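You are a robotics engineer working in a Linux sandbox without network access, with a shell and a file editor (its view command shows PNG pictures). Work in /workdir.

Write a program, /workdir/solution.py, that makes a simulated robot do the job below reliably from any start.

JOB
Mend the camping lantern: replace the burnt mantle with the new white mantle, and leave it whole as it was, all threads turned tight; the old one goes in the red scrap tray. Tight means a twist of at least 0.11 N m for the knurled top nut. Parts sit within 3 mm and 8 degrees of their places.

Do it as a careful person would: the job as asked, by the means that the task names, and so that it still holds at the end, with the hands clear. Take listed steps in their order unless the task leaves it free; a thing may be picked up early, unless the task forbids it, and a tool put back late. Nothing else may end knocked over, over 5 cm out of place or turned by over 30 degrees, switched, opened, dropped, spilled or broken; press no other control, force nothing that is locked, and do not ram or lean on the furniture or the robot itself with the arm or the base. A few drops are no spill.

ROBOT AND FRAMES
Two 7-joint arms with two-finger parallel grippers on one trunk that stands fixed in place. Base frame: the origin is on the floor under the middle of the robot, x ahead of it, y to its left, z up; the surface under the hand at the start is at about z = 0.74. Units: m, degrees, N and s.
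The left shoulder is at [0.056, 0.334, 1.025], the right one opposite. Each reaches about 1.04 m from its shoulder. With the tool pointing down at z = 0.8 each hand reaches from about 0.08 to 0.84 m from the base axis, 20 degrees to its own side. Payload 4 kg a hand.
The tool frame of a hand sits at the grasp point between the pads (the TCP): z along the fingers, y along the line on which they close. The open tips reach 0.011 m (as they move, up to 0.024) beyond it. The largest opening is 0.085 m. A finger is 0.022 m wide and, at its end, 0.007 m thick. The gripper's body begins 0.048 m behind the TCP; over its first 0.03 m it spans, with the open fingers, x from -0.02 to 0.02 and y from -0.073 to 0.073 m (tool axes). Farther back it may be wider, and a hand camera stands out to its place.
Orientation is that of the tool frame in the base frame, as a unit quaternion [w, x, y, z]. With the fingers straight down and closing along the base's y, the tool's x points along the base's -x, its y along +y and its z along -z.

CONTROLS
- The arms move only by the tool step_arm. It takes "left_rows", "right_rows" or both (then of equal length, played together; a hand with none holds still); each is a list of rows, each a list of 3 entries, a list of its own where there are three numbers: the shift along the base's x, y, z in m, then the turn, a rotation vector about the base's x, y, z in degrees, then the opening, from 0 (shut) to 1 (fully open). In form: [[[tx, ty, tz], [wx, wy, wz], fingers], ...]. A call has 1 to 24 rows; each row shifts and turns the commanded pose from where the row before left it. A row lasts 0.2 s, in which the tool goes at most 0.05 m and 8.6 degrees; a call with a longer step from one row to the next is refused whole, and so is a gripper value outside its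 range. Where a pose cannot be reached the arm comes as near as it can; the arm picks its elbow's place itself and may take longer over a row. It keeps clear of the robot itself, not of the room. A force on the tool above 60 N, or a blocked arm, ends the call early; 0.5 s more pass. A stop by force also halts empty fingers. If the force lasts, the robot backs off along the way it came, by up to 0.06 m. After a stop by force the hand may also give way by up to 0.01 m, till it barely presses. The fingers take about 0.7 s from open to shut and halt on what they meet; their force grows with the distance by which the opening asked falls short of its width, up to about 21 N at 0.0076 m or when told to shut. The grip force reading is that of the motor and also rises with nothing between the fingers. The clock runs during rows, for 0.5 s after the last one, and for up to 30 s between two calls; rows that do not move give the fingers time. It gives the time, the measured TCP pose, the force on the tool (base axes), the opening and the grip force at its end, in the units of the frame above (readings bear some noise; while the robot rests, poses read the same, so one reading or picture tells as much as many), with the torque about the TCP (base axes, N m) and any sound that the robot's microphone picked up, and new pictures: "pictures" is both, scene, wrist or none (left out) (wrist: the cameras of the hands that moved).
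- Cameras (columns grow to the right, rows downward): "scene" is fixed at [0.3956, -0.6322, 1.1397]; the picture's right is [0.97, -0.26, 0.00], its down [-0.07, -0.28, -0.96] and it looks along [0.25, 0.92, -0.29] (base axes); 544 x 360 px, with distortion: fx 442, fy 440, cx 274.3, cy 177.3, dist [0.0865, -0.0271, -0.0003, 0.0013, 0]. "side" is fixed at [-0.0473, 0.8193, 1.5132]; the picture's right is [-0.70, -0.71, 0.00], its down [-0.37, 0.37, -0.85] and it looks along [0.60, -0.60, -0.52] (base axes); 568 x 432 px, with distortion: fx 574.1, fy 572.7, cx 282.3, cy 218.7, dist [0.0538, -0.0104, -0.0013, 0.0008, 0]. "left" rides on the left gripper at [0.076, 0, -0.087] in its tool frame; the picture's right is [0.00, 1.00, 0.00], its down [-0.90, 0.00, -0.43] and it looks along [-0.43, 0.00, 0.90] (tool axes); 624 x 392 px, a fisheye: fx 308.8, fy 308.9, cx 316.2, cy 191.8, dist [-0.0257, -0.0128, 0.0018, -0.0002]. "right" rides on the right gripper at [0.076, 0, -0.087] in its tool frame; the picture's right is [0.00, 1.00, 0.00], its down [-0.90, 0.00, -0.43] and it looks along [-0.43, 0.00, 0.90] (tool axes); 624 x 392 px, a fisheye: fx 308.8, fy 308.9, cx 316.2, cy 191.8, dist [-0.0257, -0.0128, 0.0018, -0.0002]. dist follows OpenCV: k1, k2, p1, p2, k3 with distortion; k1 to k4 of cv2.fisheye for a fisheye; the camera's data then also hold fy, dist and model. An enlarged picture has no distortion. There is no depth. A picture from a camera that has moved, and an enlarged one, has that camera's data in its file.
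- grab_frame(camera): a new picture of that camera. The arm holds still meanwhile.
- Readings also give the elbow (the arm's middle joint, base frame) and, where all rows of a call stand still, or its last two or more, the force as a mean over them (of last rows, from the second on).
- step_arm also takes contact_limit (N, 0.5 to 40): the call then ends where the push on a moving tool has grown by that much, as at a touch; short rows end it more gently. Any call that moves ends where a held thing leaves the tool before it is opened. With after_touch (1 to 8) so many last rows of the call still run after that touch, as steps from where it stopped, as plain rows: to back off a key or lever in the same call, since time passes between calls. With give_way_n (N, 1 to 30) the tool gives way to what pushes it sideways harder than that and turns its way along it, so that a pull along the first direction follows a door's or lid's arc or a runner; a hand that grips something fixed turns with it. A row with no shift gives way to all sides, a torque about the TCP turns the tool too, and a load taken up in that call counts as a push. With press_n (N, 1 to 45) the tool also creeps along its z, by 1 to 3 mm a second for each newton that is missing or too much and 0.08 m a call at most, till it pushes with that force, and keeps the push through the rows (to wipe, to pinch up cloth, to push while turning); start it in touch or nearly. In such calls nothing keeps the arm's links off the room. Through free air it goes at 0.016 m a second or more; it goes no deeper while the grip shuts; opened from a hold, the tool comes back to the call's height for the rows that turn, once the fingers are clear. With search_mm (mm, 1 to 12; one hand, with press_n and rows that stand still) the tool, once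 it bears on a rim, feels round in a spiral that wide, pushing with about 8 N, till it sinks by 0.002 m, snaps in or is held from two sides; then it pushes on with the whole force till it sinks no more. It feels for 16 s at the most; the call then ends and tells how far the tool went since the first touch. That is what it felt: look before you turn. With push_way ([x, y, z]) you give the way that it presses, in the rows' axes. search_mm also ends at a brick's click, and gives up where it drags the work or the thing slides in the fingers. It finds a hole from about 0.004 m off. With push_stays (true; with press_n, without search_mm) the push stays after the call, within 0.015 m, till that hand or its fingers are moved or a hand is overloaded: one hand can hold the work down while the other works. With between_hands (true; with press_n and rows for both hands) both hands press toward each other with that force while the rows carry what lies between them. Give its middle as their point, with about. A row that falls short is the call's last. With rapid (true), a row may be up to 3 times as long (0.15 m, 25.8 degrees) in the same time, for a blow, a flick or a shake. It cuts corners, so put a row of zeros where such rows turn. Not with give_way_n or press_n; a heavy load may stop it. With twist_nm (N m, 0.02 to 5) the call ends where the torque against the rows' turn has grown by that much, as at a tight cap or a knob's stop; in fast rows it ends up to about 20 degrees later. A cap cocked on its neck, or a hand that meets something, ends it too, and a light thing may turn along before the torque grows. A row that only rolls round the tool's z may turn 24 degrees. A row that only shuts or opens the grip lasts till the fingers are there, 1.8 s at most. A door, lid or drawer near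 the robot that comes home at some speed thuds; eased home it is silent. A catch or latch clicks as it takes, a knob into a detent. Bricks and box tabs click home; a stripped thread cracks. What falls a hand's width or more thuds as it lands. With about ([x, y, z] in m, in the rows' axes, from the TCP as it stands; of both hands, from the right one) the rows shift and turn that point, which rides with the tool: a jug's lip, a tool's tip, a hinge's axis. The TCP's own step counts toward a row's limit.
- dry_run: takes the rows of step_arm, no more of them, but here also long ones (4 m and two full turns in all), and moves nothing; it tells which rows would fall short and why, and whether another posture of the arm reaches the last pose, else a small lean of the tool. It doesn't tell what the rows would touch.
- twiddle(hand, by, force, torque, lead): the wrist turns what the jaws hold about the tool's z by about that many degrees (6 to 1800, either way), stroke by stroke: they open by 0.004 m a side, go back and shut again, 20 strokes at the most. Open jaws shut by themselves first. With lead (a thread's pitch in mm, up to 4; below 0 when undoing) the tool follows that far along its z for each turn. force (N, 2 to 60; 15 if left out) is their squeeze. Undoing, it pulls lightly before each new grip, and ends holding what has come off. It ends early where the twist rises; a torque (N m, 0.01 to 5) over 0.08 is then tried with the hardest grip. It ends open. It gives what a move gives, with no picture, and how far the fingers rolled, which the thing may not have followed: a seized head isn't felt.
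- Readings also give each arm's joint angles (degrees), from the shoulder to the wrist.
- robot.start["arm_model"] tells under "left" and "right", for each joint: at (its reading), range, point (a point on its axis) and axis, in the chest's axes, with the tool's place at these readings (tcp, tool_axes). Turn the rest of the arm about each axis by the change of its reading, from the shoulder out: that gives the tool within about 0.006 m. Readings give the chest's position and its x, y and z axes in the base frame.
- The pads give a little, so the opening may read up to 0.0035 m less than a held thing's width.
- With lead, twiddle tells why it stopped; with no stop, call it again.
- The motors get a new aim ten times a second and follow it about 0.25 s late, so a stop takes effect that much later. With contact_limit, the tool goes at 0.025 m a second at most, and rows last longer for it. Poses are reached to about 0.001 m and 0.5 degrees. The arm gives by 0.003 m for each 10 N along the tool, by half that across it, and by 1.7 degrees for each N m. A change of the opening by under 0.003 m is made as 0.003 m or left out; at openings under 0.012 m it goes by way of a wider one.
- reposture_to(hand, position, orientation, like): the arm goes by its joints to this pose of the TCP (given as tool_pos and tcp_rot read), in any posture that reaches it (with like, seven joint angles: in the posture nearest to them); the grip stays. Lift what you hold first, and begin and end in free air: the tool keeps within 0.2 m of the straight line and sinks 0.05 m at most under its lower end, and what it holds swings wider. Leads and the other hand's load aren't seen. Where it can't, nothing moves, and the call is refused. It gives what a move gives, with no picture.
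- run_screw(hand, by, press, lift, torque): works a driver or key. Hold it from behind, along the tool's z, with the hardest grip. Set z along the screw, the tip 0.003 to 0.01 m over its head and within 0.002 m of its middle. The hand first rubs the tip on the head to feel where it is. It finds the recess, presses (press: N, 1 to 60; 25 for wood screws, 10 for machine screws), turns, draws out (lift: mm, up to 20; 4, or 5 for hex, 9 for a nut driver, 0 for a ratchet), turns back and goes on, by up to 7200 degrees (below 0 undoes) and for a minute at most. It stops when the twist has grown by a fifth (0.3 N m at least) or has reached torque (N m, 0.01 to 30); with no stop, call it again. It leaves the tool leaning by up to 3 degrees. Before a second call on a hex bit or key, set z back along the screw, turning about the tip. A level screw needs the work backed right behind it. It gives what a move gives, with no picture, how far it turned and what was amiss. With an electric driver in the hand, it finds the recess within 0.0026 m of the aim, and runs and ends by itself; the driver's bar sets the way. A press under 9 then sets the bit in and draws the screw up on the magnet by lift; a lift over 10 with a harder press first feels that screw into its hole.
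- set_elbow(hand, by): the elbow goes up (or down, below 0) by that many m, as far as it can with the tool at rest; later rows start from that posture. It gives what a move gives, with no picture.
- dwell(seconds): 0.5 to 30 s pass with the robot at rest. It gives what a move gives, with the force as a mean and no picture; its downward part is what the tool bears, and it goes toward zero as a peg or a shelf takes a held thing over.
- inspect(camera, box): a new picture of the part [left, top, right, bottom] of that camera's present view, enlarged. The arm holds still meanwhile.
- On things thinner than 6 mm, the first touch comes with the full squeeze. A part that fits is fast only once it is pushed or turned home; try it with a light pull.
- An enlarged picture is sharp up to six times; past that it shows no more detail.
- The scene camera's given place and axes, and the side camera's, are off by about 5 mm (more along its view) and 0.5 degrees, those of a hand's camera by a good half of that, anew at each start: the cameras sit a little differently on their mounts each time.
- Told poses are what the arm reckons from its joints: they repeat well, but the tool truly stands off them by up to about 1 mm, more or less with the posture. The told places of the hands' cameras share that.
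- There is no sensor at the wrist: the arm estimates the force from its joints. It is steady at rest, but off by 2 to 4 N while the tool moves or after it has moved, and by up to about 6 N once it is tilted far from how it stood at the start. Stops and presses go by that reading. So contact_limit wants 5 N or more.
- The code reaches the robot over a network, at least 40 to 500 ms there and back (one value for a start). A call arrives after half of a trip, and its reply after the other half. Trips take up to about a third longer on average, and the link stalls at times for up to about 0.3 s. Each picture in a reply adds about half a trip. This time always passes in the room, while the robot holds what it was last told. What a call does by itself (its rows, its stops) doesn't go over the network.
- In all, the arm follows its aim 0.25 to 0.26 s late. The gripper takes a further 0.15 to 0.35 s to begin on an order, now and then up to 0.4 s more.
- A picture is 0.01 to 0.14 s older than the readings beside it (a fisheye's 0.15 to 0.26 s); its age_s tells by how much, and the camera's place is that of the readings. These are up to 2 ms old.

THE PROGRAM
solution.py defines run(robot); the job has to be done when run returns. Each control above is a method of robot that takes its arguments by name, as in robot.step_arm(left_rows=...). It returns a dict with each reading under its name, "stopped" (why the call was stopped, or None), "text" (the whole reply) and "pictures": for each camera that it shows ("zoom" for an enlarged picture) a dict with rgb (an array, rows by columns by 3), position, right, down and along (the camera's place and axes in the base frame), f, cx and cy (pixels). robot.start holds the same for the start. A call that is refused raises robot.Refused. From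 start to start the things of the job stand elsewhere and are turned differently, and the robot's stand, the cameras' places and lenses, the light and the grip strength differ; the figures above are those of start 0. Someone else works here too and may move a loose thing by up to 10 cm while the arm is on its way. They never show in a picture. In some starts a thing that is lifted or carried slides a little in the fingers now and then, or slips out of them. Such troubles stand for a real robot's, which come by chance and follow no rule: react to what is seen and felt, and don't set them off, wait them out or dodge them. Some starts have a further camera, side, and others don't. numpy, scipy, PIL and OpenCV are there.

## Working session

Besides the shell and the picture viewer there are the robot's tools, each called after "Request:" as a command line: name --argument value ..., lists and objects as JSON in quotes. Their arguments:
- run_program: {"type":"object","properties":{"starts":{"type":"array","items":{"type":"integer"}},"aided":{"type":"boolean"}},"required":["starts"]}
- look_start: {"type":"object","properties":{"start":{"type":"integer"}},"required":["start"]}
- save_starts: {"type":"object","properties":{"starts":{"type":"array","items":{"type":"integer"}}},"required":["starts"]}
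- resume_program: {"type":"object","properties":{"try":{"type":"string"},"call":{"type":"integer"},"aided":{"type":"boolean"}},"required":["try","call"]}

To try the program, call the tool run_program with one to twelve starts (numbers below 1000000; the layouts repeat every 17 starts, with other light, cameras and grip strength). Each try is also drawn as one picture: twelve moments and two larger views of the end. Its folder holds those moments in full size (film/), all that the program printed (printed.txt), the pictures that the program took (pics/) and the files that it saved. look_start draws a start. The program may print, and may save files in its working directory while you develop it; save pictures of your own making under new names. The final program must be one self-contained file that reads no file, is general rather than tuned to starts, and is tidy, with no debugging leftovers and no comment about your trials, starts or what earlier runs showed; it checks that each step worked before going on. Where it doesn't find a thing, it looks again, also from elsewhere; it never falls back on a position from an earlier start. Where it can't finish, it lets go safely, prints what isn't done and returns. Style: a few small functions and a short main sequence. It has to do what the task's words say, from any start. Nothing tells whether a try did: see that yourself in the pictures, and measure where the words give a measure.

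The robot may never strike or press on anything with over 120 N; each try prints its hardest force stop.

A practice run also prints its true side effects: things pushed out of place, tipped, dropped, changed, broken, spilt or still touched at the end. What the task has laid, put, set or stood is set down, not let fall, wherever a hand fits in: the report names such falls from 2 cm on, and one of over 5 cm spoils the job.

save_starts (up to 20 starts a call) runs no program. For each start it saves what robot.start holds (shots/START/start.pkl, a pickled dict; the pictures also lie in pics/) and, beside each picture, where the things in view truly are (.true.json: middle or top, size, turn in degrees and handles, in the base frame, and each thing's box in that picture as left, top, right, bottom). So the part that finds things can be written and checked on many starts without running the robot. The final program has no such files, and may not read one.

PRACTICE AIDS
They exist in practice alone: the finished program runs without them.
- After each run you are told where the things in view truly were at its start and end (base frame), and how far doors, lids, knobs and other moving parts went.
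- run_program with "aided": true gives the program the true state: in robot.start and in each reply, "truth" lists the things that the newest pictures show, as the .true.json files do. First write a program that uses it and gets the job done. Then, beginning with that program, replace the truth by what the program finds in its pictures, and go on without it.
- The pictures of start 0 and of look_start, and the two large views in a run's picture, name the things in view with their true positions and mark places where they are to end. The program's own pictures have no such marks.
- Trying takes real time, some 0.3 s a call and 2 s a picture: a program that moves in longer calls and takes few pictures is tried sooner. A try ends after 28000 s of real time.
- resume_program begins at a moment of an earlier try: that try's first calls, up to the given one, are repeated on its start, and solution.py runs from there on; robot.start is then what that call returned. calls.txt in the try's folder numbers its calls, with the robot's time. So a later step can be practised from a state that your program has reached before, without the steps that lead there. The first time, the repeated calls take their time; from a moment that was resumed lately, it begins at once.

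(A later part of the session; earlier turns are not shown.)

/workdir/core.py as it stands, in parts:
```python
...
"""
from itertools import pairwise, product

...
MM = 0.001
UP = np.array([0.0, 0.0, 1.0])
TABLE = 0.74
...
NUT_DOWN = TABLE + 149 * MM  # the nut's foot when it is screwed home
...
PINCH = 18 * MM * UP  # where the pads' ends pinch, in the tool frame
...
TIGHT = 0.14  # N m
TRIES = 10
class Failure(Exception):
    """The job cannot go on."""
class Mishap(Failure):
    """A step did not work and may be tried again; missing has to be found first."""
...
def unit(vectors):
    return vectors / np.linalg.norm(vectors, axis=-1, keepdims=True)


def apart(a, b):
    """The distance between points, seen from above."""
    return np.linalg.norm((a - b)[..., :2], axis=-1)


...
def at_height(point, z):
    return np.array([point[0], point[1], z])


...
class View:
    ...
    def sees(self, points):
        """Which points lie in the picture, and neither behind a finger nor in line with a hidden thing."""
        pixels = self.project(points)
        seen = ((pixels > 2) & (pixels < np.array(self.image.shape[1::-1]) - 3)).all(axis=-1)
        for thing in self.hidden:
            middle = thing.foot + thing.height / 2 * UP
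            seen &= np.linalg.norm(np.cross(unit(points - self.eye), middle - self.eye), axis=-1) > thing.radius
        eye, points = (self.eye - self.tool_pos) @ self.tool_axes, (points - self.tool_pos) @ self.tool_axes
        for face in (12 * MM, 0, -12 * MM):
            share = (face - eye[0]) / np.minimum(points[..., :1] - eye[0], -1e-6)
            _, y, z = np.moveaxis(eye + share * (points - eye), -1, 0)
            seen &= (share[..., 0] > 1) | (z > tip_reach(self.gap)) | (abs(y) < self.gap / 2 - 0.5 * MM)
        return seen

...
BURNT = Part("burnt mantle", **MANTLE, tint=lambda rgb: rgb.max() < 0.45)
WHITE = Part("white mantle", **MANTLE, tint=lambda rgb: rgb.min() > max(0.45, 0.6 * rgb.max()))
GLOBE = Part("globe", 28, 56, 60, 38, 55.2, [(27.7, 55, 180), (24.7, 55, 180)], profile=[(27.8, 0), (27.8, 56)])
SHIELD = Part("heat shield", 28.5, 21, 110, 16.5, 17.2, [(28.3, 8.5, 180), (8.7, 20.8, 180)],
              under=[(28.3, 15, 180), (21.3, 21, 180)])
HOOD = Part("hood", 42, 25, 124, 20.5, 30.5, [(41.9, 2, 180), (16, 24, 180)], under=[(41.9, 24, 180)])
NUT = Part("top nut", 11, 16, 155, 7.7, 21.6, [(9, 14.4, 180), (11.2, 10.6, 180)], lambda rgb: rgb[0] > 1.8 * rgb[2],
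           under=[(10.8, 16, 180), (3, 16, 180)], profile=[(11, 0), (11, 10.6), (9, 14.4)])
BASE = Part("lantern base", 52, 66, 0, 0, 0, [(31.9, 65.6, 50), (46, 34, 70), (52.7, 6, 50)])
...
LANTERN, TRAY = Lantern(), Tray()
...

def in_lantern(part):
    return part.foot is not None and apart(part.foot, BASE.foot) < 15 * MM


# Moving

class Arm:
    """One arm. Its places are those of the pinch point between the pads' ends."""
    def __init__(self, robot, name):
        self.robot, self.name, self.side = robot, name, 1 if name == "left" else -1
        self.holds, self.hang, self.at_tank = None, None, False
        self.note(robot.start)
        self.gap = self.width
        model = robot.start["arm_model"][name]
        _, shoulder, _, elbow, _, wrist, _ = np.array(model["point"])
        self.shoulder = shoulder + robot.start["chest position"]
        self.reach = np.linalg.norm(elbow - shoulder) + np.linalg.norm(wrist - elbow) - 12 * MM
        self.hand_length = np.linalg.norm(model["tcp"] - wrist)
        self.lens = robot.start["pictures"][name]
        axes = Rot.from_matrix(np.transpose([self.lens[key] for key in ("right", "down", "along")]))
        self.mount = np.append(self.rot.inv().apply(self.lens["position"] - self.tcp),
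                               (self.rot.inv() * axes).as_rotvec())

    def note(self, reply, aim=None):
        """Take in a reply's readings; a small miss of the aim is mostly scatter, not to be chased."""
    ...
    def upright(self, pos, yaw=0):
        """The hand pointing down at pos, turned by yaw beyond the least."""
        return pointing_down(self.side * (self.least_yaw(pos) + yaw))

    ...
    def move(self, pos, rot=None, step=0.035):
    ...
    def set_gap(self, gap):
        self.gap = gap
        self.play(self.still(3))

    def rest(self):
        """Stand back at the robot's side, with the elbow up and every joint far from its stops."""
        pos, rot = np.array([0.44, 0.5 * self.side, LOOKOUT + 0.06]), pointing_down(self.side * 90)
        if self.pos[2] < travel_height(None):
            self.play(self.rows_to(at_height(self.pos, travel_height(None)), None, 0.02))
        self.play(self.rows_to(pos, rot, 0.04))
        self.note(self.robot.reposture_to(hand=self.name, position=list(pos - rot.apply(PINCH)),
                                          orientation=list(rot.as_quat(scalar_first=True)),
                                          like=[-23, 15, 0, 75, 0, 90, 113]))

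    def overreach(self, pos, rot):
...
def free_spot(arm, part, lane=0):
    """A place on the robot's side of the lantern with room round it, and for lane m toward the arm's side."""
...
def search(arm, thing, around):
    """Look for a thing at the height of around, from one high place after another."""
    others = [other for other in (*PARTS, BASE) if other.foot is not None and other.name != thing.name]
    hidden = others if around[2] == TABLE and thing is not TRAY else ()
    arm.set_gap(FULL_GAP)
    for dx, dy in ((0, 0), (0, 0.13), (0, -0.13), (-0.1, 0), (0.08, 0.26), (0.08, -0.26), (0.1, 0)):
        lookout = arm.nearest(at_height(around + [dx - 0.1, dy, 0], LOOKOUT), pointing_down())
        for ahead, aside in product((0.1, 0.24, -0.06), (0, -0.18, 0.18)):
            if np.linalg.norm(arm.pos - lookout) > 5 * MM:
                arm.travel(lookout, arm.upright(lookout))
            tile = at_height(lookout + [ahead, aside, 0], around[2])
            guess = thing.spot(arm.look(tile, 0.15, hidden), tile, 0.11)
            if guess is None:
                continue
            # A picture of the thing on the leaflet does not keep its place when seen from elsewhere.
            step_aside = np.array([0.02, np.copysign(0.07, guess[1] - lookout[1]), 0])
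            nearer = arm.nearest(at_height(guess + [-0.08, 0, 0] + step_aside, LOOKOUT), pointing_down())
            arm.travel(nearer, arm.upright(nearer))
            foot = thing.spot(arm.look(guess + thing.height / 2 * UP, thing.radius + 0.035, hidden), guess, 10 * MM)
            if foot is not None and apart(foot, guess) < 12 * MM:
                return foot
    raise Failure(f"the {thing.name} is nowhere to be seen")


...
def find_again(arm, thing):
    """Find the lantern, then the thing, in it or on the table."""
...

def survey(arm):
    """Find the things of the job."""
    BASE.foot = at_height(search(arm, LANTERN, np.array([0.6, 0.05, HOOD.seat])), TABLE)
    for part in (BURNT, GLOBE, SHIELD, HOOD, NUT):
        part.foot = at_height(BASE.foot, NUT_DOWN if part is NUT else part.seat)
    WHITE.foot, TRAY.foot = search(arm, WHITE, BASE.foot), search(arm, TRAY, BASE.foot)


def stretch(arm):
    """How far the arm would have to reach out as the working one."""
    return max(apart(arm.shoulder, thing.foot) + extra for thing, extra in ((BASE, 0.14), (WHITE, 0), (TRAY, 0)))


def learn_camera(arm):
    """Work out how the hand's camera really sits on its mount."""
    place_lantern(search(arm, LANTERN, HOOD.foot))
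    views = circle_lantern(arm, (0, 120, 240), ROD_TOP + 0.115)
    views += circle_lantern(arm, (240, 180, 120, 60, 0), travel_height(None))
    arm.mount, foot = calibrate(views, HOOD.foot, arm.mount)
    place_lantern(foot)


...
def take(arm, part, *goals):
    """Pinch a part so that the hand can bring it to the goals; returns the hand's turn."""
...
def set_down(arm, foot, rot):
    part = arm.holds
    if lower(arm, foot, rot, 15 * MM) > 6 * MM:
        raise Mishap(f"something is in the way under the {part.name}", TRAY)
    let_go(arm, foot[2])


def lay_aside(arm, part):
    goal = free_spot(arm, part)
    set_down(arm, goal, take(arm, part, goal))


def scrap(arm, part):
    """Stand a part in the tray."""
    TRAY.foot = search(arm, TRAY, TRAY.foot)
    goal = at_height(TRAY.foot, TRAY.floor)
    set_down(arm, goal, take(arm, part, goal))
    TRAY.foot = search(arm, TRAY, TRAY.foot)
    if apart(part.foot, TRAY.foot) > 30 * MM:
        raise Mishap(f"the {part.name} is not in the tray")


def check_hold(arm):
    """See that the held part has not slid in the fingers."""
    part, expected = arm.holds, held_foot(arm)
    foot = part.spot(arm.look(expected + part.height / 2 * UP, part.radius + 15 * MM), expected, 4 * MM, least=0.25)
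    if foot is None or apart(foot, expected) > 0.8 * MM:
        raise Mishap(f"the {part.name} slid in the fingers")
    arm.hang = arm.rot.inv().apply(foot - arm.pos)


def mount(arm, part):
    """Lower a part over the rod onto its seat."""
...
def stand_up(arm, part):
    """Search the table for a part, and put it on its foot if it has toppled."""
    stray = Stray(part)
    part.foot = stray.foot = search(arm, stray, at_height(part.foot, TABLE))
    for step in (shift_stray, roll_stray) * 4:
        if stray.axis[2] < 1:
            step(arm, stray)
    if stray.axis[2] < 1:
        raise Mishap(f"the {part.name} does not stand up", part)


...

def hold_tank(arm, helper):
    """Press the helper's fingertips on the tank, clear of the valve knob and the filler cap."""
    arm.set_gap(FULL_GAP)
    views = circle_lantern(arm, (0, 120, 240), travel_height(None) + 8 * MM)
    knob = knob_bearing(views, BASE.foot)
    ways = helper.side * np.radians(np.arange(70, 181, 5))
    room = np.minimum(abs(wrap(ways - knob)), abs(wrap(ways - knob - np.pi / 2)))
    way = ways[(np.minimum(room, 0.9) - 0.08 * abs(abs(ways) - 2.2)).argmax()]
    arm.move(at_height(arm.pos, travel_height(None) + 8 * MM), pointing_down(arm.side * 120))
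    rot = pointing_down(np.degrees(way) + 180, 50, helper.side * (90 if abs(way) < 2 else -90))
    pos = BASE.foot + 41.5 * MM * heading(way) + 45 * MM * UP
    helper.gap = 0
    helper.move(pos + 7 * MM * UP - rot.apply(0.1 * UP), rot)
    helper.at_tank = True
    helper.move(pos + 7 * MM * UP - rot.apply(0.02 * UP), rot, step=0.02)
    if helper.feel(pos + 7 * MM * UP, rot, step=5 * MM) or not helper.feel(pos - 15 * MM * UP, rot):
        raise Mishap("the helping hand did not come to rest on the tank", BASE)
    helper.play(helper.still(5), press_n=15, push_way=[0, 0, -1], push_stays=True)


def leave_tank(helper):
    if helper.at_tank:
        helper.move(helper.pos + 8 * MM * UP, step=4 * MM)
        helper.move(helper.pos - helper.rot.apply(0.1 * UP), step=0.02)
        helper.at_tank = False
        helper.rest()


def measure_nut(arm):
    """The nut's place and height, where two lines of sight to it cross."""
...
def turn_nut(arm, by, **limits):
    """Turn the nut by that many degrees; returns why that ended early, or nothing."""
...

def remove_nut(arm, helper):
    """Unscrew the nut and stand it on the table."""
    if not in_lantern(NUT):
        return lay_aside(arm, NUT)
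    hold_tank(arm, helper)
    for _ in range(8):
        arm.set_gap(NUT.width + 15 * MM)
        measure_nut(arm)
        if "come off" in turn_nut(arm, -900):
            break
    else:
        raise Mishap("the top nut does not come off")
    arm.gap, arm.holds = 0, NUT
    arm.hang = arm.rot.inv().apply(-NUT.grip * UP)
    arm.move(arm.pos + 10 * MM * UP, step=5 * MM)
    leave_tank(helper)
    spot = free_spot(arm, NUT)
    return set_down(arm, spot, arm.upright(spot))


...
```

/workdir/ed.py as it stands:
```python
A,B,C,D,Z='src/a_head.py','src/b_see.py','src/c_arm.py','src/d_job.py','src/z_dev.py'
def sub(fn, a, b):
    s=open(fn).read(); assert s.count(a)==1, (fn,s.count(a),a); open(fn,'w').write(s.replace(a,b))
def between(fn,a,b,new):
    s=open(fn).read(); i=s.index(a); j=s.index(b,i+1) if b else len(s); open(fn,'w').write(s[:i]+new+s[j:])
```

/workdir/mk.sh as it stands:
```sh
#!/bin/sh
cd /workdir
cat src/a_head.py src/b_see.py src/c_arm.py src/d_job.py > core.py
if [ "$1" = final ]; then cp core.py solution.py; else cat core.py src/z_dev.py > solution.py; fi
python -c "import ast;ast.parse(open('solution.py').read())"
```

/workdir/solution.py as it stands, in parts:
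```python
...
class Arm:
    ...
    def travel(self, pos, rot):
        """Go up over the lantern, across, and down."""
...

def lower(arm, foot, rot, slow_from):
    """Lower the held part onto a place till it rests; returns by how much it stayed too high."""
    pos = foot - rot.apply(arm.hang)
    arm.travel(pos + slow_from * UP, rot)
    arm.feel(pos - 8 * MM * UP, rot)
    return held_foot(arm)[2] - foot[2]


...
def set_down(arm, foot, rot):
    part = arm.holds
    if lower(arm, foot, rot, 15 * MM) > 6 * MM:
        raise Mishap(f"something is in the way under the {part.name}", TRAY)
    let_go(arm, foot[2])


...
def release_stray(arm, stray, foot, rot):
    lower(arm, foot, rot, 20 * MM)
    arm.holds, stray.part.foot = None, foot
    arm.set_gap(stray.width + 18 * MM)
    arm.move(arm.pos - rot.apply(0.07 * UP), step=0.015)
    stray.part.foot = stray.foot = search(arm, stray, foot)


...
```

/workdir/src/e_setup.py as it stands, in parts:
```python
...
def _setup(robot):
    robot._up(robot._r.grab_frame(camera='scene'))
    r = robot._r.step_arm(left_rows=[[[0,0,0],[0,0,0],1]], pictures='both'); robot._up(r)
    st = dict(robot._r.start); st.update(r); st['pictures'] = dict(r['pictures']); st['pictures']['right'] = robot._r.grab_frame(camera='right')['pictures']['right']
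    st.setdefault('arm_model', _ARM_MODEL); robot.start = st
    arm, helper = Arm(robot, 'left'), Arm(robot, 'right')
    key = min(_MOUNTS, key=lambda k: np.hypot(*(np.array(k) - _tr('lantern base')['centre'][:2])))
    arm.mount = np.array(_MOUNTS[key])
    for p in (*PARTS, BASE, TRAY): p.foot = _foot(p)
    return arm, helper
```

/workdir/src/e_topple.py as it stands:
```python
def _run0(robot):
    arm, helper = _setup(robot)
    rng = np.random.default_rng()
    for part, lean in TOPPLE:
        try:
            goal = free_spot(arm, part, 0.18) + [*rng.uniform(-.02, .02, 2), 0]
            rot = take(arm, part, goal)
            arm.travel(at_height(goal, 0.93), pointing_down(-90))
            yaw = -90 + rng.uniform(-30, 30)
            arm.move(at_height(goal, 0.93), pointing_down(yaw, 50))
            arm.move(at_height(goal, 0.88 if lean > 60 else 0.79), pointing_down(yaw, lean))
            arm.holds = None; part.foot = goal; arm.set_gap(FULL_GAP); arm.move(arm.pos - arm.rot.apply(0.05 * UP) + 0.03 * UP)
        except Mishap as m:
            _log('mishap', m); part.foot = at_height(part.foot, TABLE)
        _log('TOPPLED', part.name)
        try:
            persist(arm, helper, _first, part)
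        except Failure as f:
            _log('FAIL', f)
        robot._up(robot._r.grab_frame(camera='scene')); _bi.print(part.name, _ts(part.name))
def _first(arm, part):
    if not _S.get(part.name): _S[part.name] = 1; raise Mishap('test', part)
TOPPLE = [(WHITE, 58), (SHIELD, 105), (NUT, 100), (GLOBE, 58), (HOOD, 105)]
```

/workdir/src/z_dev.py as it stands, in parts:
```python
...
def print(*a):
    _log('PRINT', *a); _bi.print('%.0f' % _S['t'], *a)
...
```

```bash
cd /workdir && cat > /tmp/e1.py <<'EOF'
from ed import *
sub(A, "from itertools import pairwise, product", "from contextlib import suppress\nfrom itertools import pairwise, product")
sub(B, '''            middle = thing.foot + thing.height / 2 * UP
            seen &= np.linalg.norm(np.cross(unit(points - self.eye), middle - self.eye), axis=-1) > thing.radius
''', '''            passing = np.cross(unit(points - self.eye), thing.foot + thing.height / 2 * UP - self.eye)
            seen &= np.linalg.norm(passing, axis=-1) > np.hypot(thing.radius, thing.height / 2) + 4 * MM
''')
between(B, "def in_lantern(part):", None, '''def in_lantern(part):
    return part.foot is not None and part.foot[2] > TABLE + 30 * MM and apart(part.foot, BASE.foot) < 15 * MM


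def in_tray(part):
    return apart(part.foot, TRAY.foot) < 40 * MM
''')
sub(C, '''        self.note(self.robot.reposture_to(hand=self.name, position=list(pos - rot.apply(PINCH)),
                                          orientation=list(rot.as_quat(scalar_first=True)),
                                          like=[-23, 15, 0, 75, 0, 90, 113]))
''', '''        with suppress(self.robot.Refused):
            self.note(self.robot.reposture_to(hand=self.name, position=list(pos - rot.apply(PINCH)),
                                              orientation=list(rot.as_quat(scalar_first=True)),
                                              like=[-23, 15, 0, 75, 0, 90, 113]))
''')
sub(C, "self.holds, self.hang, self.at_tank = None, None, False", "self.holds, self.hang, self.at_tank, self.helper = None, None, False, None")
sub(D, "apart(foot, guess) < 12 * MM", "apart(foot, guess) < 9 * MM")
between(D, "def survey(arm):", "def stretch(arm):", '''def survey(arm):
    """Find the things of the job."""
    arm.rest()
    arm.helper.rest()
    BASE.foot = at_height(search(arm, LANTERN, np.array([0.6, 0.05, HOOD.seat])), TABLE)
    for part in (BURNT, GLOBE, SHIELD, HOOD, NUT):
        part.foot = at_height(BASE.foot, NUT_DOWN if part is NUT else part.seat)
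    WHITE.foot, TRAY.foot = search(arm, WHITE, BASE.foot), search(arm, TRAY, BASE.foot)


''')
sub(D, '''    """Work out how the hand's camera really sits on its mount."""
''', '''    """Work out how the hand's camera really sits on its mount."""
    arm.helper.rest()
''')
between(D, "def scrap(arm, part):", "def check_hold(arm):", '''def scrap(arm, part):
    """Stand a part in the tray, unless it is there."""
    TRAY.foot = search(arm, TRAY, TRAY.foot)
    if not in_tray(part):
        goal = at_height(TRAY.foot, TRAY.floor)
        set_down(arm, goal, take(arm, part, goal))
        TRAY.foot = search(arm, TRAY, TRAY.foot)
    if not in_tray(part):
        raise Mishap(f"the {part.name} is not in the tray")


''')
sub(D, '''    for step in (shift_stray, roll_stray) * 4:
''', '''    if part is BURNT and in_tray(part):
        return
    for step in (shift_stray, roll_stray) * 4:
''')
sub(D, '''def hold_tank(arm, helper):
    """Press the helper's fingertips on the tank, clear of the valve knob and the filler cap."""
''', '''def hold_tank(arm):
    """Press the helper's fingertips on the tank, clear of the valve knob and the filler cap."""
    helper = arm.helper
''')
between(D, "def remove_nut(arm, helper):", None, '''def unscrew(arm, nut):
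    """Take the nut off the rod and stand it on the table."""
    if not in_lantern(nut):
        return lay_aside(arm, nut)
    hold_tank(arm)
    for _ in range(8):
        arm.set_gap(nut.width + 15 * MM)
        measure_nut(arm)
        if "come off" in turn_nut(arm, -900):
            break
    else:
        raise Mishap(f"the {nut.name} does not come off")
    arm.gap, arm.holds = 0, nut
    arm.hang = arm.rot.inv().apply(-nut.grip * UP)
    arm.move(arm.pos + 10 * MM * UP, step=5 * MM)
    leave_tank(arm.helper)
    spot = free_spot(arm, nut)
    return set_down(arm, spot, arm.upright(spot))


def screw_down(arm, nut):
    """Stand the nut on the rod and turn it till it is tight and all the way down."""
    mount(arm, nut)
    hold_tank(arm)
    ended = ""
    for _ in range(8):
        arm.set_gap(nut.width + 15 * MM)
        measure_nut(arm)
        if "torque asked" in ended and nut.foot[2] < NUT_DOWN + 2 * MM:
            leave_tank(arm.helper)
            return
        ended = turn_nut(arm, 900, torque=TIGHT)
    raise Failure(f"the {nut.name} is not shown to be tight")


# The job

STEPS = [(unscrew, NUT), (lay_aside, HOOD), (lay_aside, SHIELD), (lay_aside, GLOBE), (scrap, BURNT),
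         (mount, WHITE), (mount, GLOBE), (mount, SHIELD), (mount, HOOD), (screw_down, NUT)]


def stand_back(arm):
    """Both hands become free and leave the work; what is held is set down."""
    leave_tank(arm.helper)
    if arm.holds:
        set_down(arm, free_spot(arm, arm.holds), arm.rot)
    arm.set_gap(max(arm.gap, arm.width + 15 * MM))
    arm.rest()
    arm.helper.rest()


def persist(step, arm, *part):
    """Do a step; after a mishap stand back, find what is missing and do it again."""
    missing = None
    for attempt in range(TRIES):
        try:
            if attempt:
                stand_back(arm)
            if missing:
                find_again(arm, missing)
                missing = None
            return step(arm, *part)
        except Mishap as mishap:
            print(f"Trying again: {mishap}.")
            missing = mishap.missing or missing
    raise Failure("too many tries went wrong")


def run(robot):
    arm, other = Arm(robot, "left"), Arm(robot, "right")
    arm.helper, other.helper = other, arm
    to_do = list(STEPS)
    try:
        persist(survey, arm)
        arm = min(arm, other, key=stretch)
        persist(learn_camera, arm)
        while to_do:
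            persist(to_do[0][0], arm, to_do[0][1])
            to_do.pop(0)
        print("The lantern is mended.")
    except (Failure, robot.Refused) as failure:
        print(f"Stopped: {failure}. Not done:",
              ", ".join(f"{step.__name__.replace('_', ' ')} the {part.name}" for step, part in to_do))
    with suppress(Failure):
        stand_back(arm)
''')
sub('src/e_setup.py', "    key = min(", "    arm.helper, helper.helper = helper, arm\n    key = min(")
sub('src/e_topple.py', "persist(arm, helper, _first, part)", "persist(_first, arm, part)")
EOF
python /tmp/e1.py 2>&1 || (cp /tmp/e1.py . && python e1.py); ./mk.sh && python -m pyflakes core.py 2>&1 | head; awk 'length>120' core.py
```

```text
python3.13: No module named pyflakes
        turns = [Rot.from_rotvec([x, y, 0]) * Rot.from_rotvec(yaw * UP) for x, y, yaw in np.linspace(start, end, count + 1)]
```

```bash
cd /workdir && cat > e1.py <<'EOF'
from ed import *
sub(C, '''        turns = [Rot.from_rotvec([x, y, 0]) * Rot.from_rotvec(yaw * UP) for x, y, yaw in np.linspace(start, end, count + 1)]
''', '''        turns = [Rot.from_rotvec([x, y, 0]) * Rot.from_rotvec(yaw * UP)
                 for x, y, yaw in np.linspace(start, end, count + 1)]
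''')
sub(B, "apart(part.foot, TRAY.foot) < 40 * MM", "apart(part.foot, TRAY.foot) < 56 * MM")
sub(D, "if lower(arm, foot, rot, 15 * MM) > 6 * MM:", "if lower(arm, foot, rot) > 6 * MM:")
sub(D, "    lower(arm, foot, rot, 20 * MM)\n", "    lower(arm, foot, rot)\n")
sub(D, "def lower(arm, foot, rot, slow_from):", "def lower(arm, foot, rot):")
sub(D, "arm.travel(pos + slow_from * UP, rot)", "arm.travel(pos + 28 * MM * UP, rot)")
sub(D, '''    with suppress(Failure):
        stand_back(arm)
''', '''    with suppress(Failure):
        persist(stand_back, arm)
''')
EOF
python e1.py && ./mk.sh && grep -c "" solution.py
```

```text
1058
```

Request:
run_program --starts '[35,37,38]' --aided true

```text
start 35: the program ran to its end; ended at 942 s after 368 calls; force stops 0; side effects: none; picture: runs/016_start35/film.png
truly, at the start (base frame, m): lantern base middle [0.672, 0.126, 0.818], turned -72.0 degrees; white mantle middle [0.46, 0.133, 0.758], turned 68.0 degrees; lantern globe middle [0.672, 0.126, 0.828], turned -72.0 degrees; lantern hood middle [0.672, 0.126, 0.876], turned -72.0 degrees; knurled top nut middle [0.672, 0.126, 0.897], turned -72.0 degrees; burnt mantle middle [0.673, 0.126, 0.824], turned -72.0 degrees; red scrap tray top [0.664, -0.098, 0.744], turned -80.0 degrees
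truly, at the end (base frame, m): lantern base middle [0.674, 0.127, 0.818], turned -72.0 degrees; white mantle middle [0.674, 0.126, 0.824], turned 70.0 degrees; lantern globe middle [0.674, 0.127, 0.828], turned -75.0 degrees; lantern hood middle [0.674, 0.127, 0.876], turned -73.0 degrees; knurled top nut middle [0.674, 0.127, 0.897], turned 25.0 degrees; burnt mantle middle [0.668, -0.101, 0.762], turned -72.0 degrees; red scrap tray top [0.664, -0.098, 0.744], turned -80.0 degrees
566 Trying again: the heat shield slid in the fingers.
933 The lantern is mended.

start 37: the program ran to its end; ended at 872 s after 376 calls; force stops 0; side effects: none; picture: runs/016_start37/film.png
truly, at the start (base frame, m): lantern base middle [0.599, 0.162, 0.818], turned -161.0 degrees; white mantle middle [0.71, 0.03, 0.758], turned -35.0 degrees; lantern globe middle [0.599, 0.162, 0.828], turned -161.0 degrees; heat shield middle [0.599, 0.162, 0.86], turned -161.0 degrees; lantern hood middle [0.599, 0.162, 0.876], turned -161.0 degrees; knurled top nut middle [0.599, 0.162, 0.897], turned -161.0 degrees; burnt mantle middle [0.599, 0.162, 0.824], turned -161.0 degrees; red scrap tray top [0.69, -0.12, 0.744], turned -90.0 degrees; red scrap tray middle [0.69, -0.12, 0.752], turned -90.0 degrees
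truly, at the end (base frame, m): lantern base middle [0.6, 0.163, 0.818], turned -161.0 degrees; white mantle middle [0.6, 0.163, 0.824], turned -33.0 degrees; lantern globe middle [0.6, 0.163, 0.828], turned -161.0 degrees; heat shield middle [0.6, 0.163, 0.86], turned -162.0 degrees; lantern hood middle [0.6, 0.163, 0.876], turned -160.0 degrees; knurled top nut middle [0.6, 0.163, 0.897], turned -2.0 degrees; burnt mantle middle [0.692, -0.121, 0.762], turned -160.0 degrees; red scrap tray top [0.69, -0.12, 0.744], turned -90.0 degrees
864 The lantern is mended.

start 38: the program ran to its end; ended at 836 s after 328 calls; force stops 0; side effects: none; picture: runs/016_start38/film.png
truly, at the start (base frame, m): lantern base middle [0.567, 0.043, 0.818], turned -24.0 degrees; white mantle middle [0.705, -0.045, 0.758], turned -26.0 degrees; lantern globe middle [0.567, 0.043, 0.828], turned -24.0 degrees; heat shield middle [0.567, 0.043, 0.86], turned -24.0 degrees; lantern hood middle [0.567, 0.043, 0.876], turned -24.0 degrees; knurled top nut middle [0.567, 0.043, 0.897], turned -24.0 degrees; burnt mantle middle [0.567, 0.043, 0.824], turned -24.0 degrees; red scrap tray top [0.739, 0.076, 0.744], turned 72.0 degrees
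truly, at the end (base frame, m): lantern base middle [0.567, 0.043, 0.818], turned -25.0 degrees; white mantle middle [0.568, 0.043, 0.824], turned -23.0 degrees; lantern globe middle [0.568, 0.043, 0.828], turned -24.0 degrees; heat shield middle [0.567, 0.043, 0.86], turned -24.0 degrees; lantern hood middle [0.567, 0.043, 0.876], turned -23.0 degrees; knurled top nut middle [0.567, 0.043, 0.897], turned 15.0 degrees; burnt mantle middle [0.741, 0.078, 0.762], turned -25.0 degrees; red scrap tray top [0.739, 0.076, 0.744], turned 72.0 degrees
827 The lantern is mended.
```

```bash
cd /workdir && ls runs | tail -4 && for s in 35 37 38; do echo == $s; grep -E "joints|out of reach|TWIDDLE|knob|mount \[|END" runs/016_start$s/log.txt | cut -c1-330; done
```

```text
015_start28
016_start35
016_start37
016_start38
== 35
  52   71.0   mount [-0.8 -0.8  6.8] [-0.   0.1  0. ] [673.4 126.5 864. ] T(672 126 864.0 t0 y-72)
  59   88.6   knob -166 true -162.0
  72  175.9 TWIDDLE {'hand': 'left', 'by': -900, 'lead': np.int64(-1), 'force': 30} [673.  126.8 916.4] [1.3, -1.0, 0.0] ['fingers rolled: -780.0', 'strokes: 5'] T(673 126 891.0 t0 y-9) T(673 126 740.0 t0 y-72)
  79  250.0 TWIDDLE {'hand': 'left', 'by': -900, 'lead': np.int64(-1), 'force': 30} [672.8 126.7 918.7] [-0.4, 0.6, 0.2] ['fingers rolled: -780.0', 'strokes: 5'] T(673 126 893.0 t0 y38) T(673 126 740.0 t0 y-72)
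  86  304.3 TWIDDLE {'hand': 'left', 'by': -900, 'lead': np.int64(-1), 'force': 30} [673.1 126.8 926.7] [0.8, -1.0, -0.4] ['fingers rolled: -600.0', 'strokes: 4', 'stopped: it has come off its thread and is still held'] T(672 126 900.0 t0 y-88) T(673 127 740.0 t0 y-72)
 323  689.8   knob -166 true -162.0
 336  775.9 TWIDDLE {'hand': 'left', 'by': 900, 'lead': np.int64(1), 'force': 30, 'torque': 0.14} [673.8 126.3 919.6] [2.4, 0.9, -0.7] ['fingers rolled: 820.0', 'strokes: 6'] T(674 126 892.0 t0 y-124) T(674 126 740.0 t0 y-72)
 343  849.2 TWIDDLE {'hand': 'left', 'by': 900, 'lead': np.int64(1), 'force': 30, 'torque': 0.14} [673.8 126.3 914.9] [1.0, -0.3, -0.2] ['fingers rolled: 820.0', 'strokes: 6'] T(674 126 890.0 t0 y148) T(674 126 740.0 t0 y-72)
 350  912.2 TWIDDLE {'hand': 'left', 'by': 900, 'lead': np.int64(1), 'force': 30, 'torque': 0.14} [673.9 126.7 914.9] [0.9, 0.1, 0.1] ['fingers rolled: 473.0', 'strokes: 6', 'stopped: the twist at the wrist rose to the torque asked for'] T(674 127 889.0 t0 y25) T(674 127 740.0 t0 y-72)
 368  941.5 END nutT(674 127 889.0 t0 y25) hoodT(674 127 864.0 t0 y-73) shieldT(674 127 850.0 t0 y-83) globeT(674 127 800.0 t0 y-75) burntT(668 -101 744.0 t0 y-72) whiteT(674 126 806.0 t0 y70) baseT(674 127 740.0 t0 y-72) trayT(664 -98 740.0 t0 y-80)
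== 37
  96   86.6   mount [ 0.6 -3.3  3.2] [ 0.3 -0.3 -0.1] [599.2 162.4 864. ] T(599 162 864.0 t0 y-161)
 103  103.9   knob 108 true 109.0
 116  197.9 TWIDDLE {'hand': 'left', 'by': -900, 'lead': np.int64(-1), 'force': 30} [598.6 162.6 919.3] [-0.8, 1.1, 0.5] ['fingers rolled: -801.0', 'strokes: 6'] T(599 162 891.0 t0 y-79) T(599 162 740.0 t0 y-161)
 123  271.1 TWIDDLE {'hand': 'left', 'by': -900, 'lead': np.int64(-1), 'force': 30} [599.2 162.5 921.3] [-1.1, 1.0, 0.3] ['fingers rolled: -800.0', 'strokes: 5'] T(599 162 893.0 t0 y7) T(599 162 740.0 t0 y-161)
 130  326.2 TWIDDLE {'hand': 'left', 'by': -900, 'lead': np.int64(-1), 'force': 30} [599.7 162.7 927.7] [-1.2, 1.1, -1.0] ['fingers rolled: -620.0', 'strokes: 4', 'stopped: it has come off its thread and is still held'] T(599 162 901.0 t0 y-92) T(599 162 740.0 t0 y-161)
 329  627.5   knob 108 true 109.0
 342  713.9 TWIDDLE {'hand': 'left', 'by': 900, 'lead': np.int64(1), 'force': 30, 'torque': 0.14} [600.1 163.5 919.5] [-0.2, 1.4, 0.8] ['fingers rolled: 830.0', 'strokes: 6'] T(600 163 892.0 t0 y-177) T(600 163 740.0 t0 y-161)
 350  787.9 TWIDDLE {'hand': 'left', 'by': 900, 'lead': np.int64(1), 'force': 30, 'torque': 0.14} [599.8 163.8 916.2] [-2.0, 1.3, -0.4] ['fingers rolled: 830.0', 'strokes: 6'] T(600 163 890.0 t0 y74) T(600 163 740.0 t0 y-161)
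 358  842.4 TWIDDLE {'hand': 'left', 'by': 900, 'lead': np.int64(1), 'force': 30, 'torque': 0.14} [600.1 164.3 914.8] [-1.9, 0.8, -1.0] ['fingers rolled: 438.0', 'strokes: 5', 'stopped: the twist at the wrist rose to the torque asked for'] T(600 163 889.0 t0 y-2) T(600 163 740.0 t0 y-161)
 376  872.0 END nutT(600 163 889.0 t0 y-2) hoodT(600 163 864.0 t0 y-160) shieldT(600 163 850.0 t0 y-162) globeT(600 163 800.0 t0 y-161) burntT(692 -121 744.0 t0 y-160) whiteT(600 163 806.0 t0 y-33) baseT(600 163 740.0 t0 y-161) trayT(690 -120 740.0 t0 y-90)
== 38
  48   59.0   mount [-1.1  0.9 -2.2] [0.4 0.3 0. ] [567.   43.5 864. ] T(567 43 864.0 t0 y-24)
  55   76.2   knob -114 true -114.0
  68  170.0 TWIDDLE {'hand': 'left', 'by': -900, 'lead': np.int64(-1), 'force': 30} [566.9  42.8 918.1] [1.2, 1.6, 0.1] ['fingers rolled: -781.0', 'strokes: 6'] T(567 43 891.0 t0 y40) T(567 43 740.0 t0 y-24)
  75  256.3 TWIDDLE {'hand': 'left', 'by': -900, 'lead': np.int64(-1), 'force': 30} [567.   43.  920.5] [-2.0, 0.5, 0.1] ['fingers rolled: -900.0', 'strokes: 6'] T(567 43 893.0 t0 y-141) T(567 43 740.0 t0 y-24)
  82  292.8 TWIDDLE {'hand': 'left', 'by': -900, 'lead': np.int64(-1), 'force': 30} [567.8  42.5 926.5] [-0.8, 2.2, 0.5] ['fingers rolled: -420.0', 'strokes: 3', 'stopped: it has come off its thread and is still held'] T(567 42 899.0 t0 y-82) T(567 43 740.0 t0 y-24)
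 282  591.8   knob -114 true -114.0
 295  678.3 TWIDDLE {'hand': 'left', 'by': 900, 'lead': np.int64(1), 'force': 30, 'torque': 0.14} [567.2  43.2 918.4] [1.8, -1.7, 1.3] ['fingers rolled: 840.0', 'strokes: 6'] T(567 43 892.0 t0 y-174) T(567 43 740.0 t0 y-24)
 303  753.1 TWIDDLE {'hand': 'left', 'by': 900, 'lead': np.int64(1), 'force': 30, 'torque': 0.14} [568.3  43.  916.9] [0.6, 0.5, -1.3] ['fingers rolled: 840.0', 'strokes: 6'] T(567 43 890.0 t0 y68) T(567 43 740.0 t0 y-25)
 311  807.1 TWIDDLE {'hand': 'left', 'by': 900, 'lead': np.int64(1), 'force': 30, 'torque': 0.14} [567.2  43.7 915.9] [1.3, -0.5, -0.1] ['fingers rolled: 391.0', 'strokes: 5', 'stopped: the twist at the wrist rose to the torque asked for'] T(567 43 889.0 t0 y15) T(567 43 740.0 t0 y-25)
 328  836.5 END nutT(567 43 889.0 t0 y15) hoodT(567 43 864.0 t0 y-23) shieldT(567 43 850.0 t0 y-24) globeT(568 43 800.0 t0 y-24) burntT(741 78 744.0 t0 y-25) whiteT(568 43 806.0 t0 y-23) baseT(567 43 740.0 t0 y-25) trayT(739 76 740.0 t0 y72)
```

Request:
run_program --starts '[43,44,46,48,50,49,41,34,39]' --aided true

```text
start 43: the program ran to its end; ended at 927 s after 393 calls; force stops 0; side effects: none; picture: runs/017_start43/film.png
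truly, at the start (base frame, m): lantern base middle [0.528, 0.104, 0.818], turned -77.0 degrees; white mantle middle [0.719, 0.187, 0.758], turned -91.0 degrees; lantern globe middle [0.528, 0.104, 0.828], turned -77.0 degrees; heat shield middle [0.528, 0.104, 0.86], turned -77.0 degrees; lantern hood middle [0.528, 0.104, 0.876], turned -77.0 degrees; knurled top nut middle [0.528, 0.104, 0.897], turned -77.0 degrees; burnt mantle middle [0.528, 0.104, 0.824], turned -77.0 degrees; red scrap tray top [0.675, -0.079, 0.744], turned -144.0 degrees; red scrap tray middle [0.675, -0.079, 0.752], turned -144.0 degrees
truly, at the end (base frame, m): lantern base middle [0.528, 0.104, 0.818], turned -77.0 degrees; white mantle middle [0.528, 0.104, 0.824], turned -102.0 degrees; lantern globe middle [0.529, 0.104, 0.828], turned -77.0 degrees; heat shield middle [0.529, 0.104, 0.86], turned -76.0 degrees; lantern hood middle [0.529, 0.105, 0.876], turned -80.0 degrees; knurled top nut middle [0.528, 0.104, 0.897], turned 78.0 degrees; burnt mantle middle [0.68, -0.08, 0.762], turned -75.0 degrees; red scrap tray top [0.675, -0.079, 0.744], turned -144.0 degrees
481 Trying again: the white mantle slid in the fingers.
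604 Trying again: the hood is not where it was.
917 The lantern is mended.

start 44: the program ran to its end; ended at 1006 s after 390 calls; force stops 0; side effects: none; picture: runs/017_start44/film.png
truly, at the start (base frame, m): lantern base middle [0.675, 0.174, 0.818], turned -106.0 degrees; white mantle middle [0.504, -0.063, 0.758], turned -25.0 degrees; lantern globe middle [0.675, 0.174, 0.828], turned -106.0 degrees; heat shield middle [0.675, 0.174, 0.86], turned -106.0 degrees; lantern hood middle [0.675, 0.174, 0.876], turned -106.0 degrees; knurled top nut middle [0.675, 0.174, 0.897], turned -106.0 degrees; burnt mantle middle [0.675, 0.174, 0.824], turned -106.0 degrees; red scrap tray top [0.645, 0.004, 0.744], turned 3.0 degrees; red scrap tray middle [0.645, 0.004, 0.752], turned 3.0 degrees
truly, at the end (base frame, m): lantern base middle [0.676, 0.174, 0.818], turned -107.0 degrees; white mantle middle [0.676, 0.174, 0.824], turned -25.0 degrees; lantern globe middle [0.677, 0.174, 0.828], turned -105.0 degrees; heat shield middle [0.677, 0.174, 0.86], turned -97.0 degrees; lantern hood middle [0.676, 0.174, 0.876], turned -107.0 degrees; knurled top nut middle [0.676, 0.174, 0.897], turned -48.0 degrees; burnt mantle middle [0.648, 0.006, 0.762], turned -98.0 degrees; red scrap tray top [0.645, 0.004, 0.744], turned 3.0 degrees
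628 Trying again: the heat shield slid in the fingers.
997 The lantern is mended.

start 46: the program ran to its end; ended at 478 s after 158 calls; force stops 0; side effects: ln hood is still touched; picture: runs/017_start46/film.png
truly, at the start (base frame, m): lantern base middle [0.661, 0.112, 0.818], turned -61.0 degrees; white mantle middle [0.642, -0.013, 0.758], turned 109.0 degrees; lantern globe middle [0.661, 0.112, 0.828], turned -61.0 degrees; heat shield middle [0.661, 0.112, 0.86], turned -61.0 degrees; lantern hood middle [0.661, 0.112, 0.876], turned -61.0 degrees; knurled top nut middle [0.661, 0.112, 0.897], turned -61.0 degrees; burnt mantle middle [0.661, 0.112, 0.824], turned -61.0 degrees; red scrap tray top [0.707, -0.103, 0.744], turned -9.0 degrees; red scrap tray middle [0.707, -0.103, 0.752], turned -9.0 degrees
truly, at the end (base frame, m): lantern base middle [0.662, 0.112, 0.818], turned -61.0 degrees; white mantle middle [0.642, -0.013, 0.758], turned 109.0 degrees; lantern globe middle [0.662, 0.112, 0.828], turned -61.0 degrees; heat shield middle [0.662, 0.112, 0.86], turned -61.0 degrees; lantern hood middle [0.479, 0.08, 0.753], turned -53.0 degrees; knurled top nut middle [0.54, 0.199, 0.748], turned -42.0 degrees; burnt mantle middle [0.662, 0.112, 0.824], turned -61.0 degrees; red scrap tray top [0.707, -0.103, 0.744], turned -9.0 degrees; red scrap tray middle [0.707, -0.103, 0.752], turned -9.0 degrees
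386 Trying again: something is in the way under the hood.
391 Trying again: something is in the way under the hood.
396 Trying again: something is in the way under the hood.
401 Trying again: something is in the way under the hood.
406 Trying again: something is in the way under the hood.
410 Trying again: something is in the way under the hood.
415 Trying again: something is in the way under the hood.
420 Trying again: something is in the way under the hood.
425 Trying again: something is in the way under the hood.
430 Trying again: something is in the way under the hood.
430 Stopped: too many tries went wrong. Not done: lay aside the hood, lay aside the heat shield, lay aside the globe, scrap the burnt mantle, mount the white mantle, mount the globe, mount the heat shield, mount the hood, screw down the top nut
434 Trying again: something is in the way under the hood.
439 Trying again: something is in the way under the hood.
444 Trying again: something is in the way under the hood.
449 Trying again: something is in the way under the hood.
454 Trying again: something is in the way under the hood.
458 Trying again: something is in the way under the hood.
463 Trying again: something is in the way under the hood.
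468 Trying again: something is in the way under the hood.
473 Trying again: something is in the way under the hood.
478 Trying again: something is in the way under the hood.

start 48: the program ran to its end; ended at 910 s after 347 calls; force stops 0; side effects: none; picture: runs/017_start48/film.png
truly, at the start (base frame, m): lantern base middle [0.589, 0.063, 0.818], turned -26.0 degrees; white mantle middle [0.465, -0.074, 0.758], turned -100.0 degrees; lantern globe middle [0.589, 0.063, 0.828], turned -26.0 degrees; heat shield middle [0.589, 0.063, 0.86], turned -26.0 degrees; lantern hood middle [0.589, 0.063, 0.876], turned -26.0 degrees; knurled top nut middle [0.589, 0.063, 0.897], turned -26.0 degrees; burnt mantle middle [0.589, 0.063, 0.824], turned -26.0 degrees; red scrap tray top [0.69, -0.12, 0.744], turned -90.0 degrees; red scrap tray middle [0.69, -0.12, 0.752], turned -90.0 degrees
truly, at the end (base frame, m): lantern base middle [0.589, 0.063, 0.818], turned -26.0 degrees; white mantle middle [0.59, 0.063, 0.824], turned -102.0 degrees; lantern globe middle [0.59, 0.063, 0.828], turned -26.0 degrees; heat shield middle [0.59, 0.063, 0.86], turned -25.0 degrees; lantern hood middle [0.59, 0.063, 0.876], turned -26.0 degrees; knurled top nut middle [0.589, 0.063, 0.897], turned 73.0 degrees; burnt mantle middle [0.692, -0.12, 0.762], turned -21.0 degrees; red scrap tray top [0.69, -0.12, 0.744], turned -90.0 degrees
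899 The lantern is mended.

start 50: the program ran to its end; ended at 902 s after 394 calls; force stops 0; side effects: none; picture: runs/017_start50/film.png
truly, at the start (base frame, m): lantern base middle [0.62, 0.26, 0.818], turned -104.0 degrees; white mantle middle [0.606, 0.113, 0.758], turned -28.0 degrees; lantern globe middle [0.62, 0.26, 0.828], turned -104.0 degrees; heat shield middle [0.62, 0.26, 0.86], turned -104.0 degrees; lantern hood middle [0.62, 0.26, 0.876], turned -104.0 degrees; knurled top nut middle [0.62, 0.26, 0.897], turned -104.0 degrees; burnt mantle middle [0.62, 0.26, 0.824], turned -104.0 degrees; red scrap tray top [0.661, -0.089, 0.744], turned -166.0 degrees
truly, at the end (base frame, m): lantern base middle [0.62, 0.261, 0.818], turned -104.0 degrees; white mantle middle [0.62, 0.261, 0.824], turned -39.0 degrees; lantern globe middle [0.621, 0.261, 0.828], turned -105.0 degrees; heat shield middle [0.621, 0.261, 0.86], turned -112.0 degrees; lantern hood middle [0.621, 0.261, 0.876], turned -105.0 degrees; knurled top nut middle [0.62, 0.261, 0.897], turned 73.0 degrees; burnt mantle middle [0.661, -0.09, 0.762], turned -103.0 degrees; red scrap tray top [0.661, -0.089, 0.744], turned -166.0 degrees
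893 The lantern is mended.

start 49: the program ran to its end; ended at 1121 s after 434 calls; force stops 0; side effects: none; picture: runs/017_start49/film.png
truly, at the start (base frame, m): lantern base middle [0.582, 0.06, 0.818], turned -21.0 degrees; white mantle middle [0.751, 0.039, 0.758], turned -27.0 degrees; lantern globe middle [0.582, 0.06, 0.828], turned -21.0 degrees; heat shield middle [0.582, 0.06, 0.86], turned -21.0 degrees; lantern hood middle [0.582, 0.06, 0.876], turned -21.0 degrees; knurled top nut middle [0.582, 0.06, 0.897], turned -21.0 degrees; burnt mantle middle [0.582, 0.06, 0.824], turned -21.0 degrees; red scrap tray top [0.639, -0.151, 0.744], turned 117.0 degrees; red scrap tray middle [0.639, -0.151, 0.752], turned 117.0 degrees
truly, at the end (base frame, m): lantern base middle [0.583, 0.06, 0.818], turned -22.0 degrees; white mantle middle [0.582, 0.06, 0.824], turned -26.0 degrees; lantern globe middle [0.583, 0.061, 0.828], turned -18.0 degrees; heat shield middle [0.582, 0.06, 0.86], turned -22.0 degrees; lantern hood middle [0.583, 0.06, 0.876], turned -22.0 degrees; knurled top nut middle [0.583, 0.06, 0.897], turned -131.0 degrees; burnt mantle middle [0.642, -0.153, 0.762], turned -22.0 degrees; red scrap tray top [0.639, -0.151, 0.744], turned 117.0 degrees
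516 Trying again: the white mantle is not where it was.
703 Trying again: the top nut slipped out of the fingers.
792 Trying again: the top nut slipped out of the fingers.
1109 The lantern is mended.

start 41: the program ran to its end; ended at 1151 s after 433 calls; force stops 0; side effects: none; picture: runs/017_start41/film.png
truly, at the start (base frame, m): lantern base middle [0.703, 0.148, 0.818], turned -49.0 degrees; white mantle middle [0.452, 0.009, 0.758], turned -120.0 degrees; lantern globe middle [0.703, 0.148, 0.828], turned -49.0 degrees; heat shield middle [0.703, 0.148, 0.86], turned -49.0 degrees; lantern hood middle [0.703, 0.148, 0.876], turned -49.0 degrees; knurled top nut middle [0.703, 0.148, 0.897], turned -49.0 degrees; burnt mantle middle [0.703, 0.148, 0.824], turned -49.0 degrees; red scrap tray top [0.69, -0.12, 0.744], turned -90.0 degrees; red scrap tray middle [0.69, -0.12, 0.752], turned -90.0 degrees
truly, at the end (base frame, m): lantern base middle [0.703, 0.148, 0.818], turned -48.0 degrees; white mantle middle [0.704, 0.149, 0.824], turned -120.0 degrees; lantern globe middle [0.704, 0.148, 0.828], turned -46.0 degrees; heat shield middle [0.703, 0.148, 0.86], turned -38.0 degrees; lantern hood middle [0.703, 0.148, 0.876], turned -53.0 degrees; knurled top nut middle [0.703, 0.148, 0.897], turned 43.0 degrees; burnt mantle middle [0.702, -0.106, 0.755], turned -53.0 degrees; red scrap tray top [0.69, -0.12, 0.744], turned -90.0 degrees
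472 Trying again: the burnt mantle slipped out of the fingers.
661 Trying again: the burnt mantle slipped out of the fingers.
835 Trying again: the top nut is not where it was.
1142 The lantern is mended.

start 34: the program ran to its end; ended at 920 s after 342 calls; force stops 0; side effects: none; picture: runs/017_start34/film.png
truly, at the start (base frame, m): lantern base middle [0.604, 0.16, 0.818], turned -125.0 degrees; white mantle middle [0.527, -0.077, 0.758], turned 105.0 degrees; lantern globe middle [0.604, 0.16, 0.828], turned -125.0 degrees; heat shield middle [0.604, 0.16, 0.86], turned -125.0 degrees; lantern hood middle [0.604, 0.16, 0.876], turned -125.0 degrees; knurled top nut middle [0.604, 0.16, 0.897], turned -125.0 degrees; burnt mantle middle [0.604, 0.16, 0.824], turned -125.0 degrees; red scrap tray top [0.69, -0.07, 0.744], turned -90.0 degrees; red scrap tray middle [0.69, -0.07, 0.752], turned -90.0 degrees
truly, at the end (base frame, m): lantern base middle [0.605, 0.16, 0.818], turned -125.0 degrees; white mantle middle [0.605, 0.16, 0.824], turned 105.0 degrees; lantern globe middle [0.605, 0.159, 0.828], turned -125.0 degrees; heat shield middle [0.605, 0.159, 0.86], turned -126.0 degrees; lantern hood middle [0.605, 0.159, 0.876], turned -128.0 degrees; knurled top nut middle [0.605, 0.16, 0.897], turned 36.0 degrees; burnt mantle middle [0.692, -0.07, 0.762], turned -125.0 degrees; red scrap tray top [0.69, -0.07, 0.744], turned -90.0 degrees
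910 The lantern is mended.

start 39: the program ran to its end; ended at 869 s after 351 calls; force stops 0; side effects: none; picture: runs/017_start39/film.png
truly, at the start (base frame, m): lantern base middle [0.567, 0.235, 0.818], turned -174.0 degrees; white mantle middle [0.694, 0.197, 0.758], turned -49.0 degrees; lantern globe middle [0.567, 0.235, 0.828], turned -174.0 degrees; heat shield middle [0.567, 0.235, 0.86], turned -174.0 degrees; lantern hood middle [0.567, 0.235, 0.876], turned -174.0 degrees; knurled top nut middle [0.567, 0.235, 0.897], turned -174.0 degrees; burnt mantle middle [0.567, 0.235, 0.824], turned -174.0 degrees; red scrap tray top [0.65, -0.02, 0.744], turned -8.0 degrees; red scrap tray middle [0.65, -0.02, 0.752], turned -8.0 degrees
truly, at the end (base frame, m): lantern base middle [0.568, 0.236, 0.818], turned -173.0 degrees; white mantle middle [0.568, 0.236, 0.824], turned -52.0 degrees; lantern globe middle [0.569, 0.236, 0.828], turned -177.0 degrees; heat shield middle [0.568, 0.236, 0.86], turned -173.0 degrees; lantern hood middle [0.567, 0.236, 0.876], turned -174.0 degrees; knurled top nut middle [0.568, 0.236, 0.897], turned -170.0 degrees; burnt mantle middle [0.654, -0.022, 0.762], turned -174.0 degrees; red scrap tray top [0.65, -0.02, 0.744], turned -8.0 degrees
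861 The lantern is mended.
```

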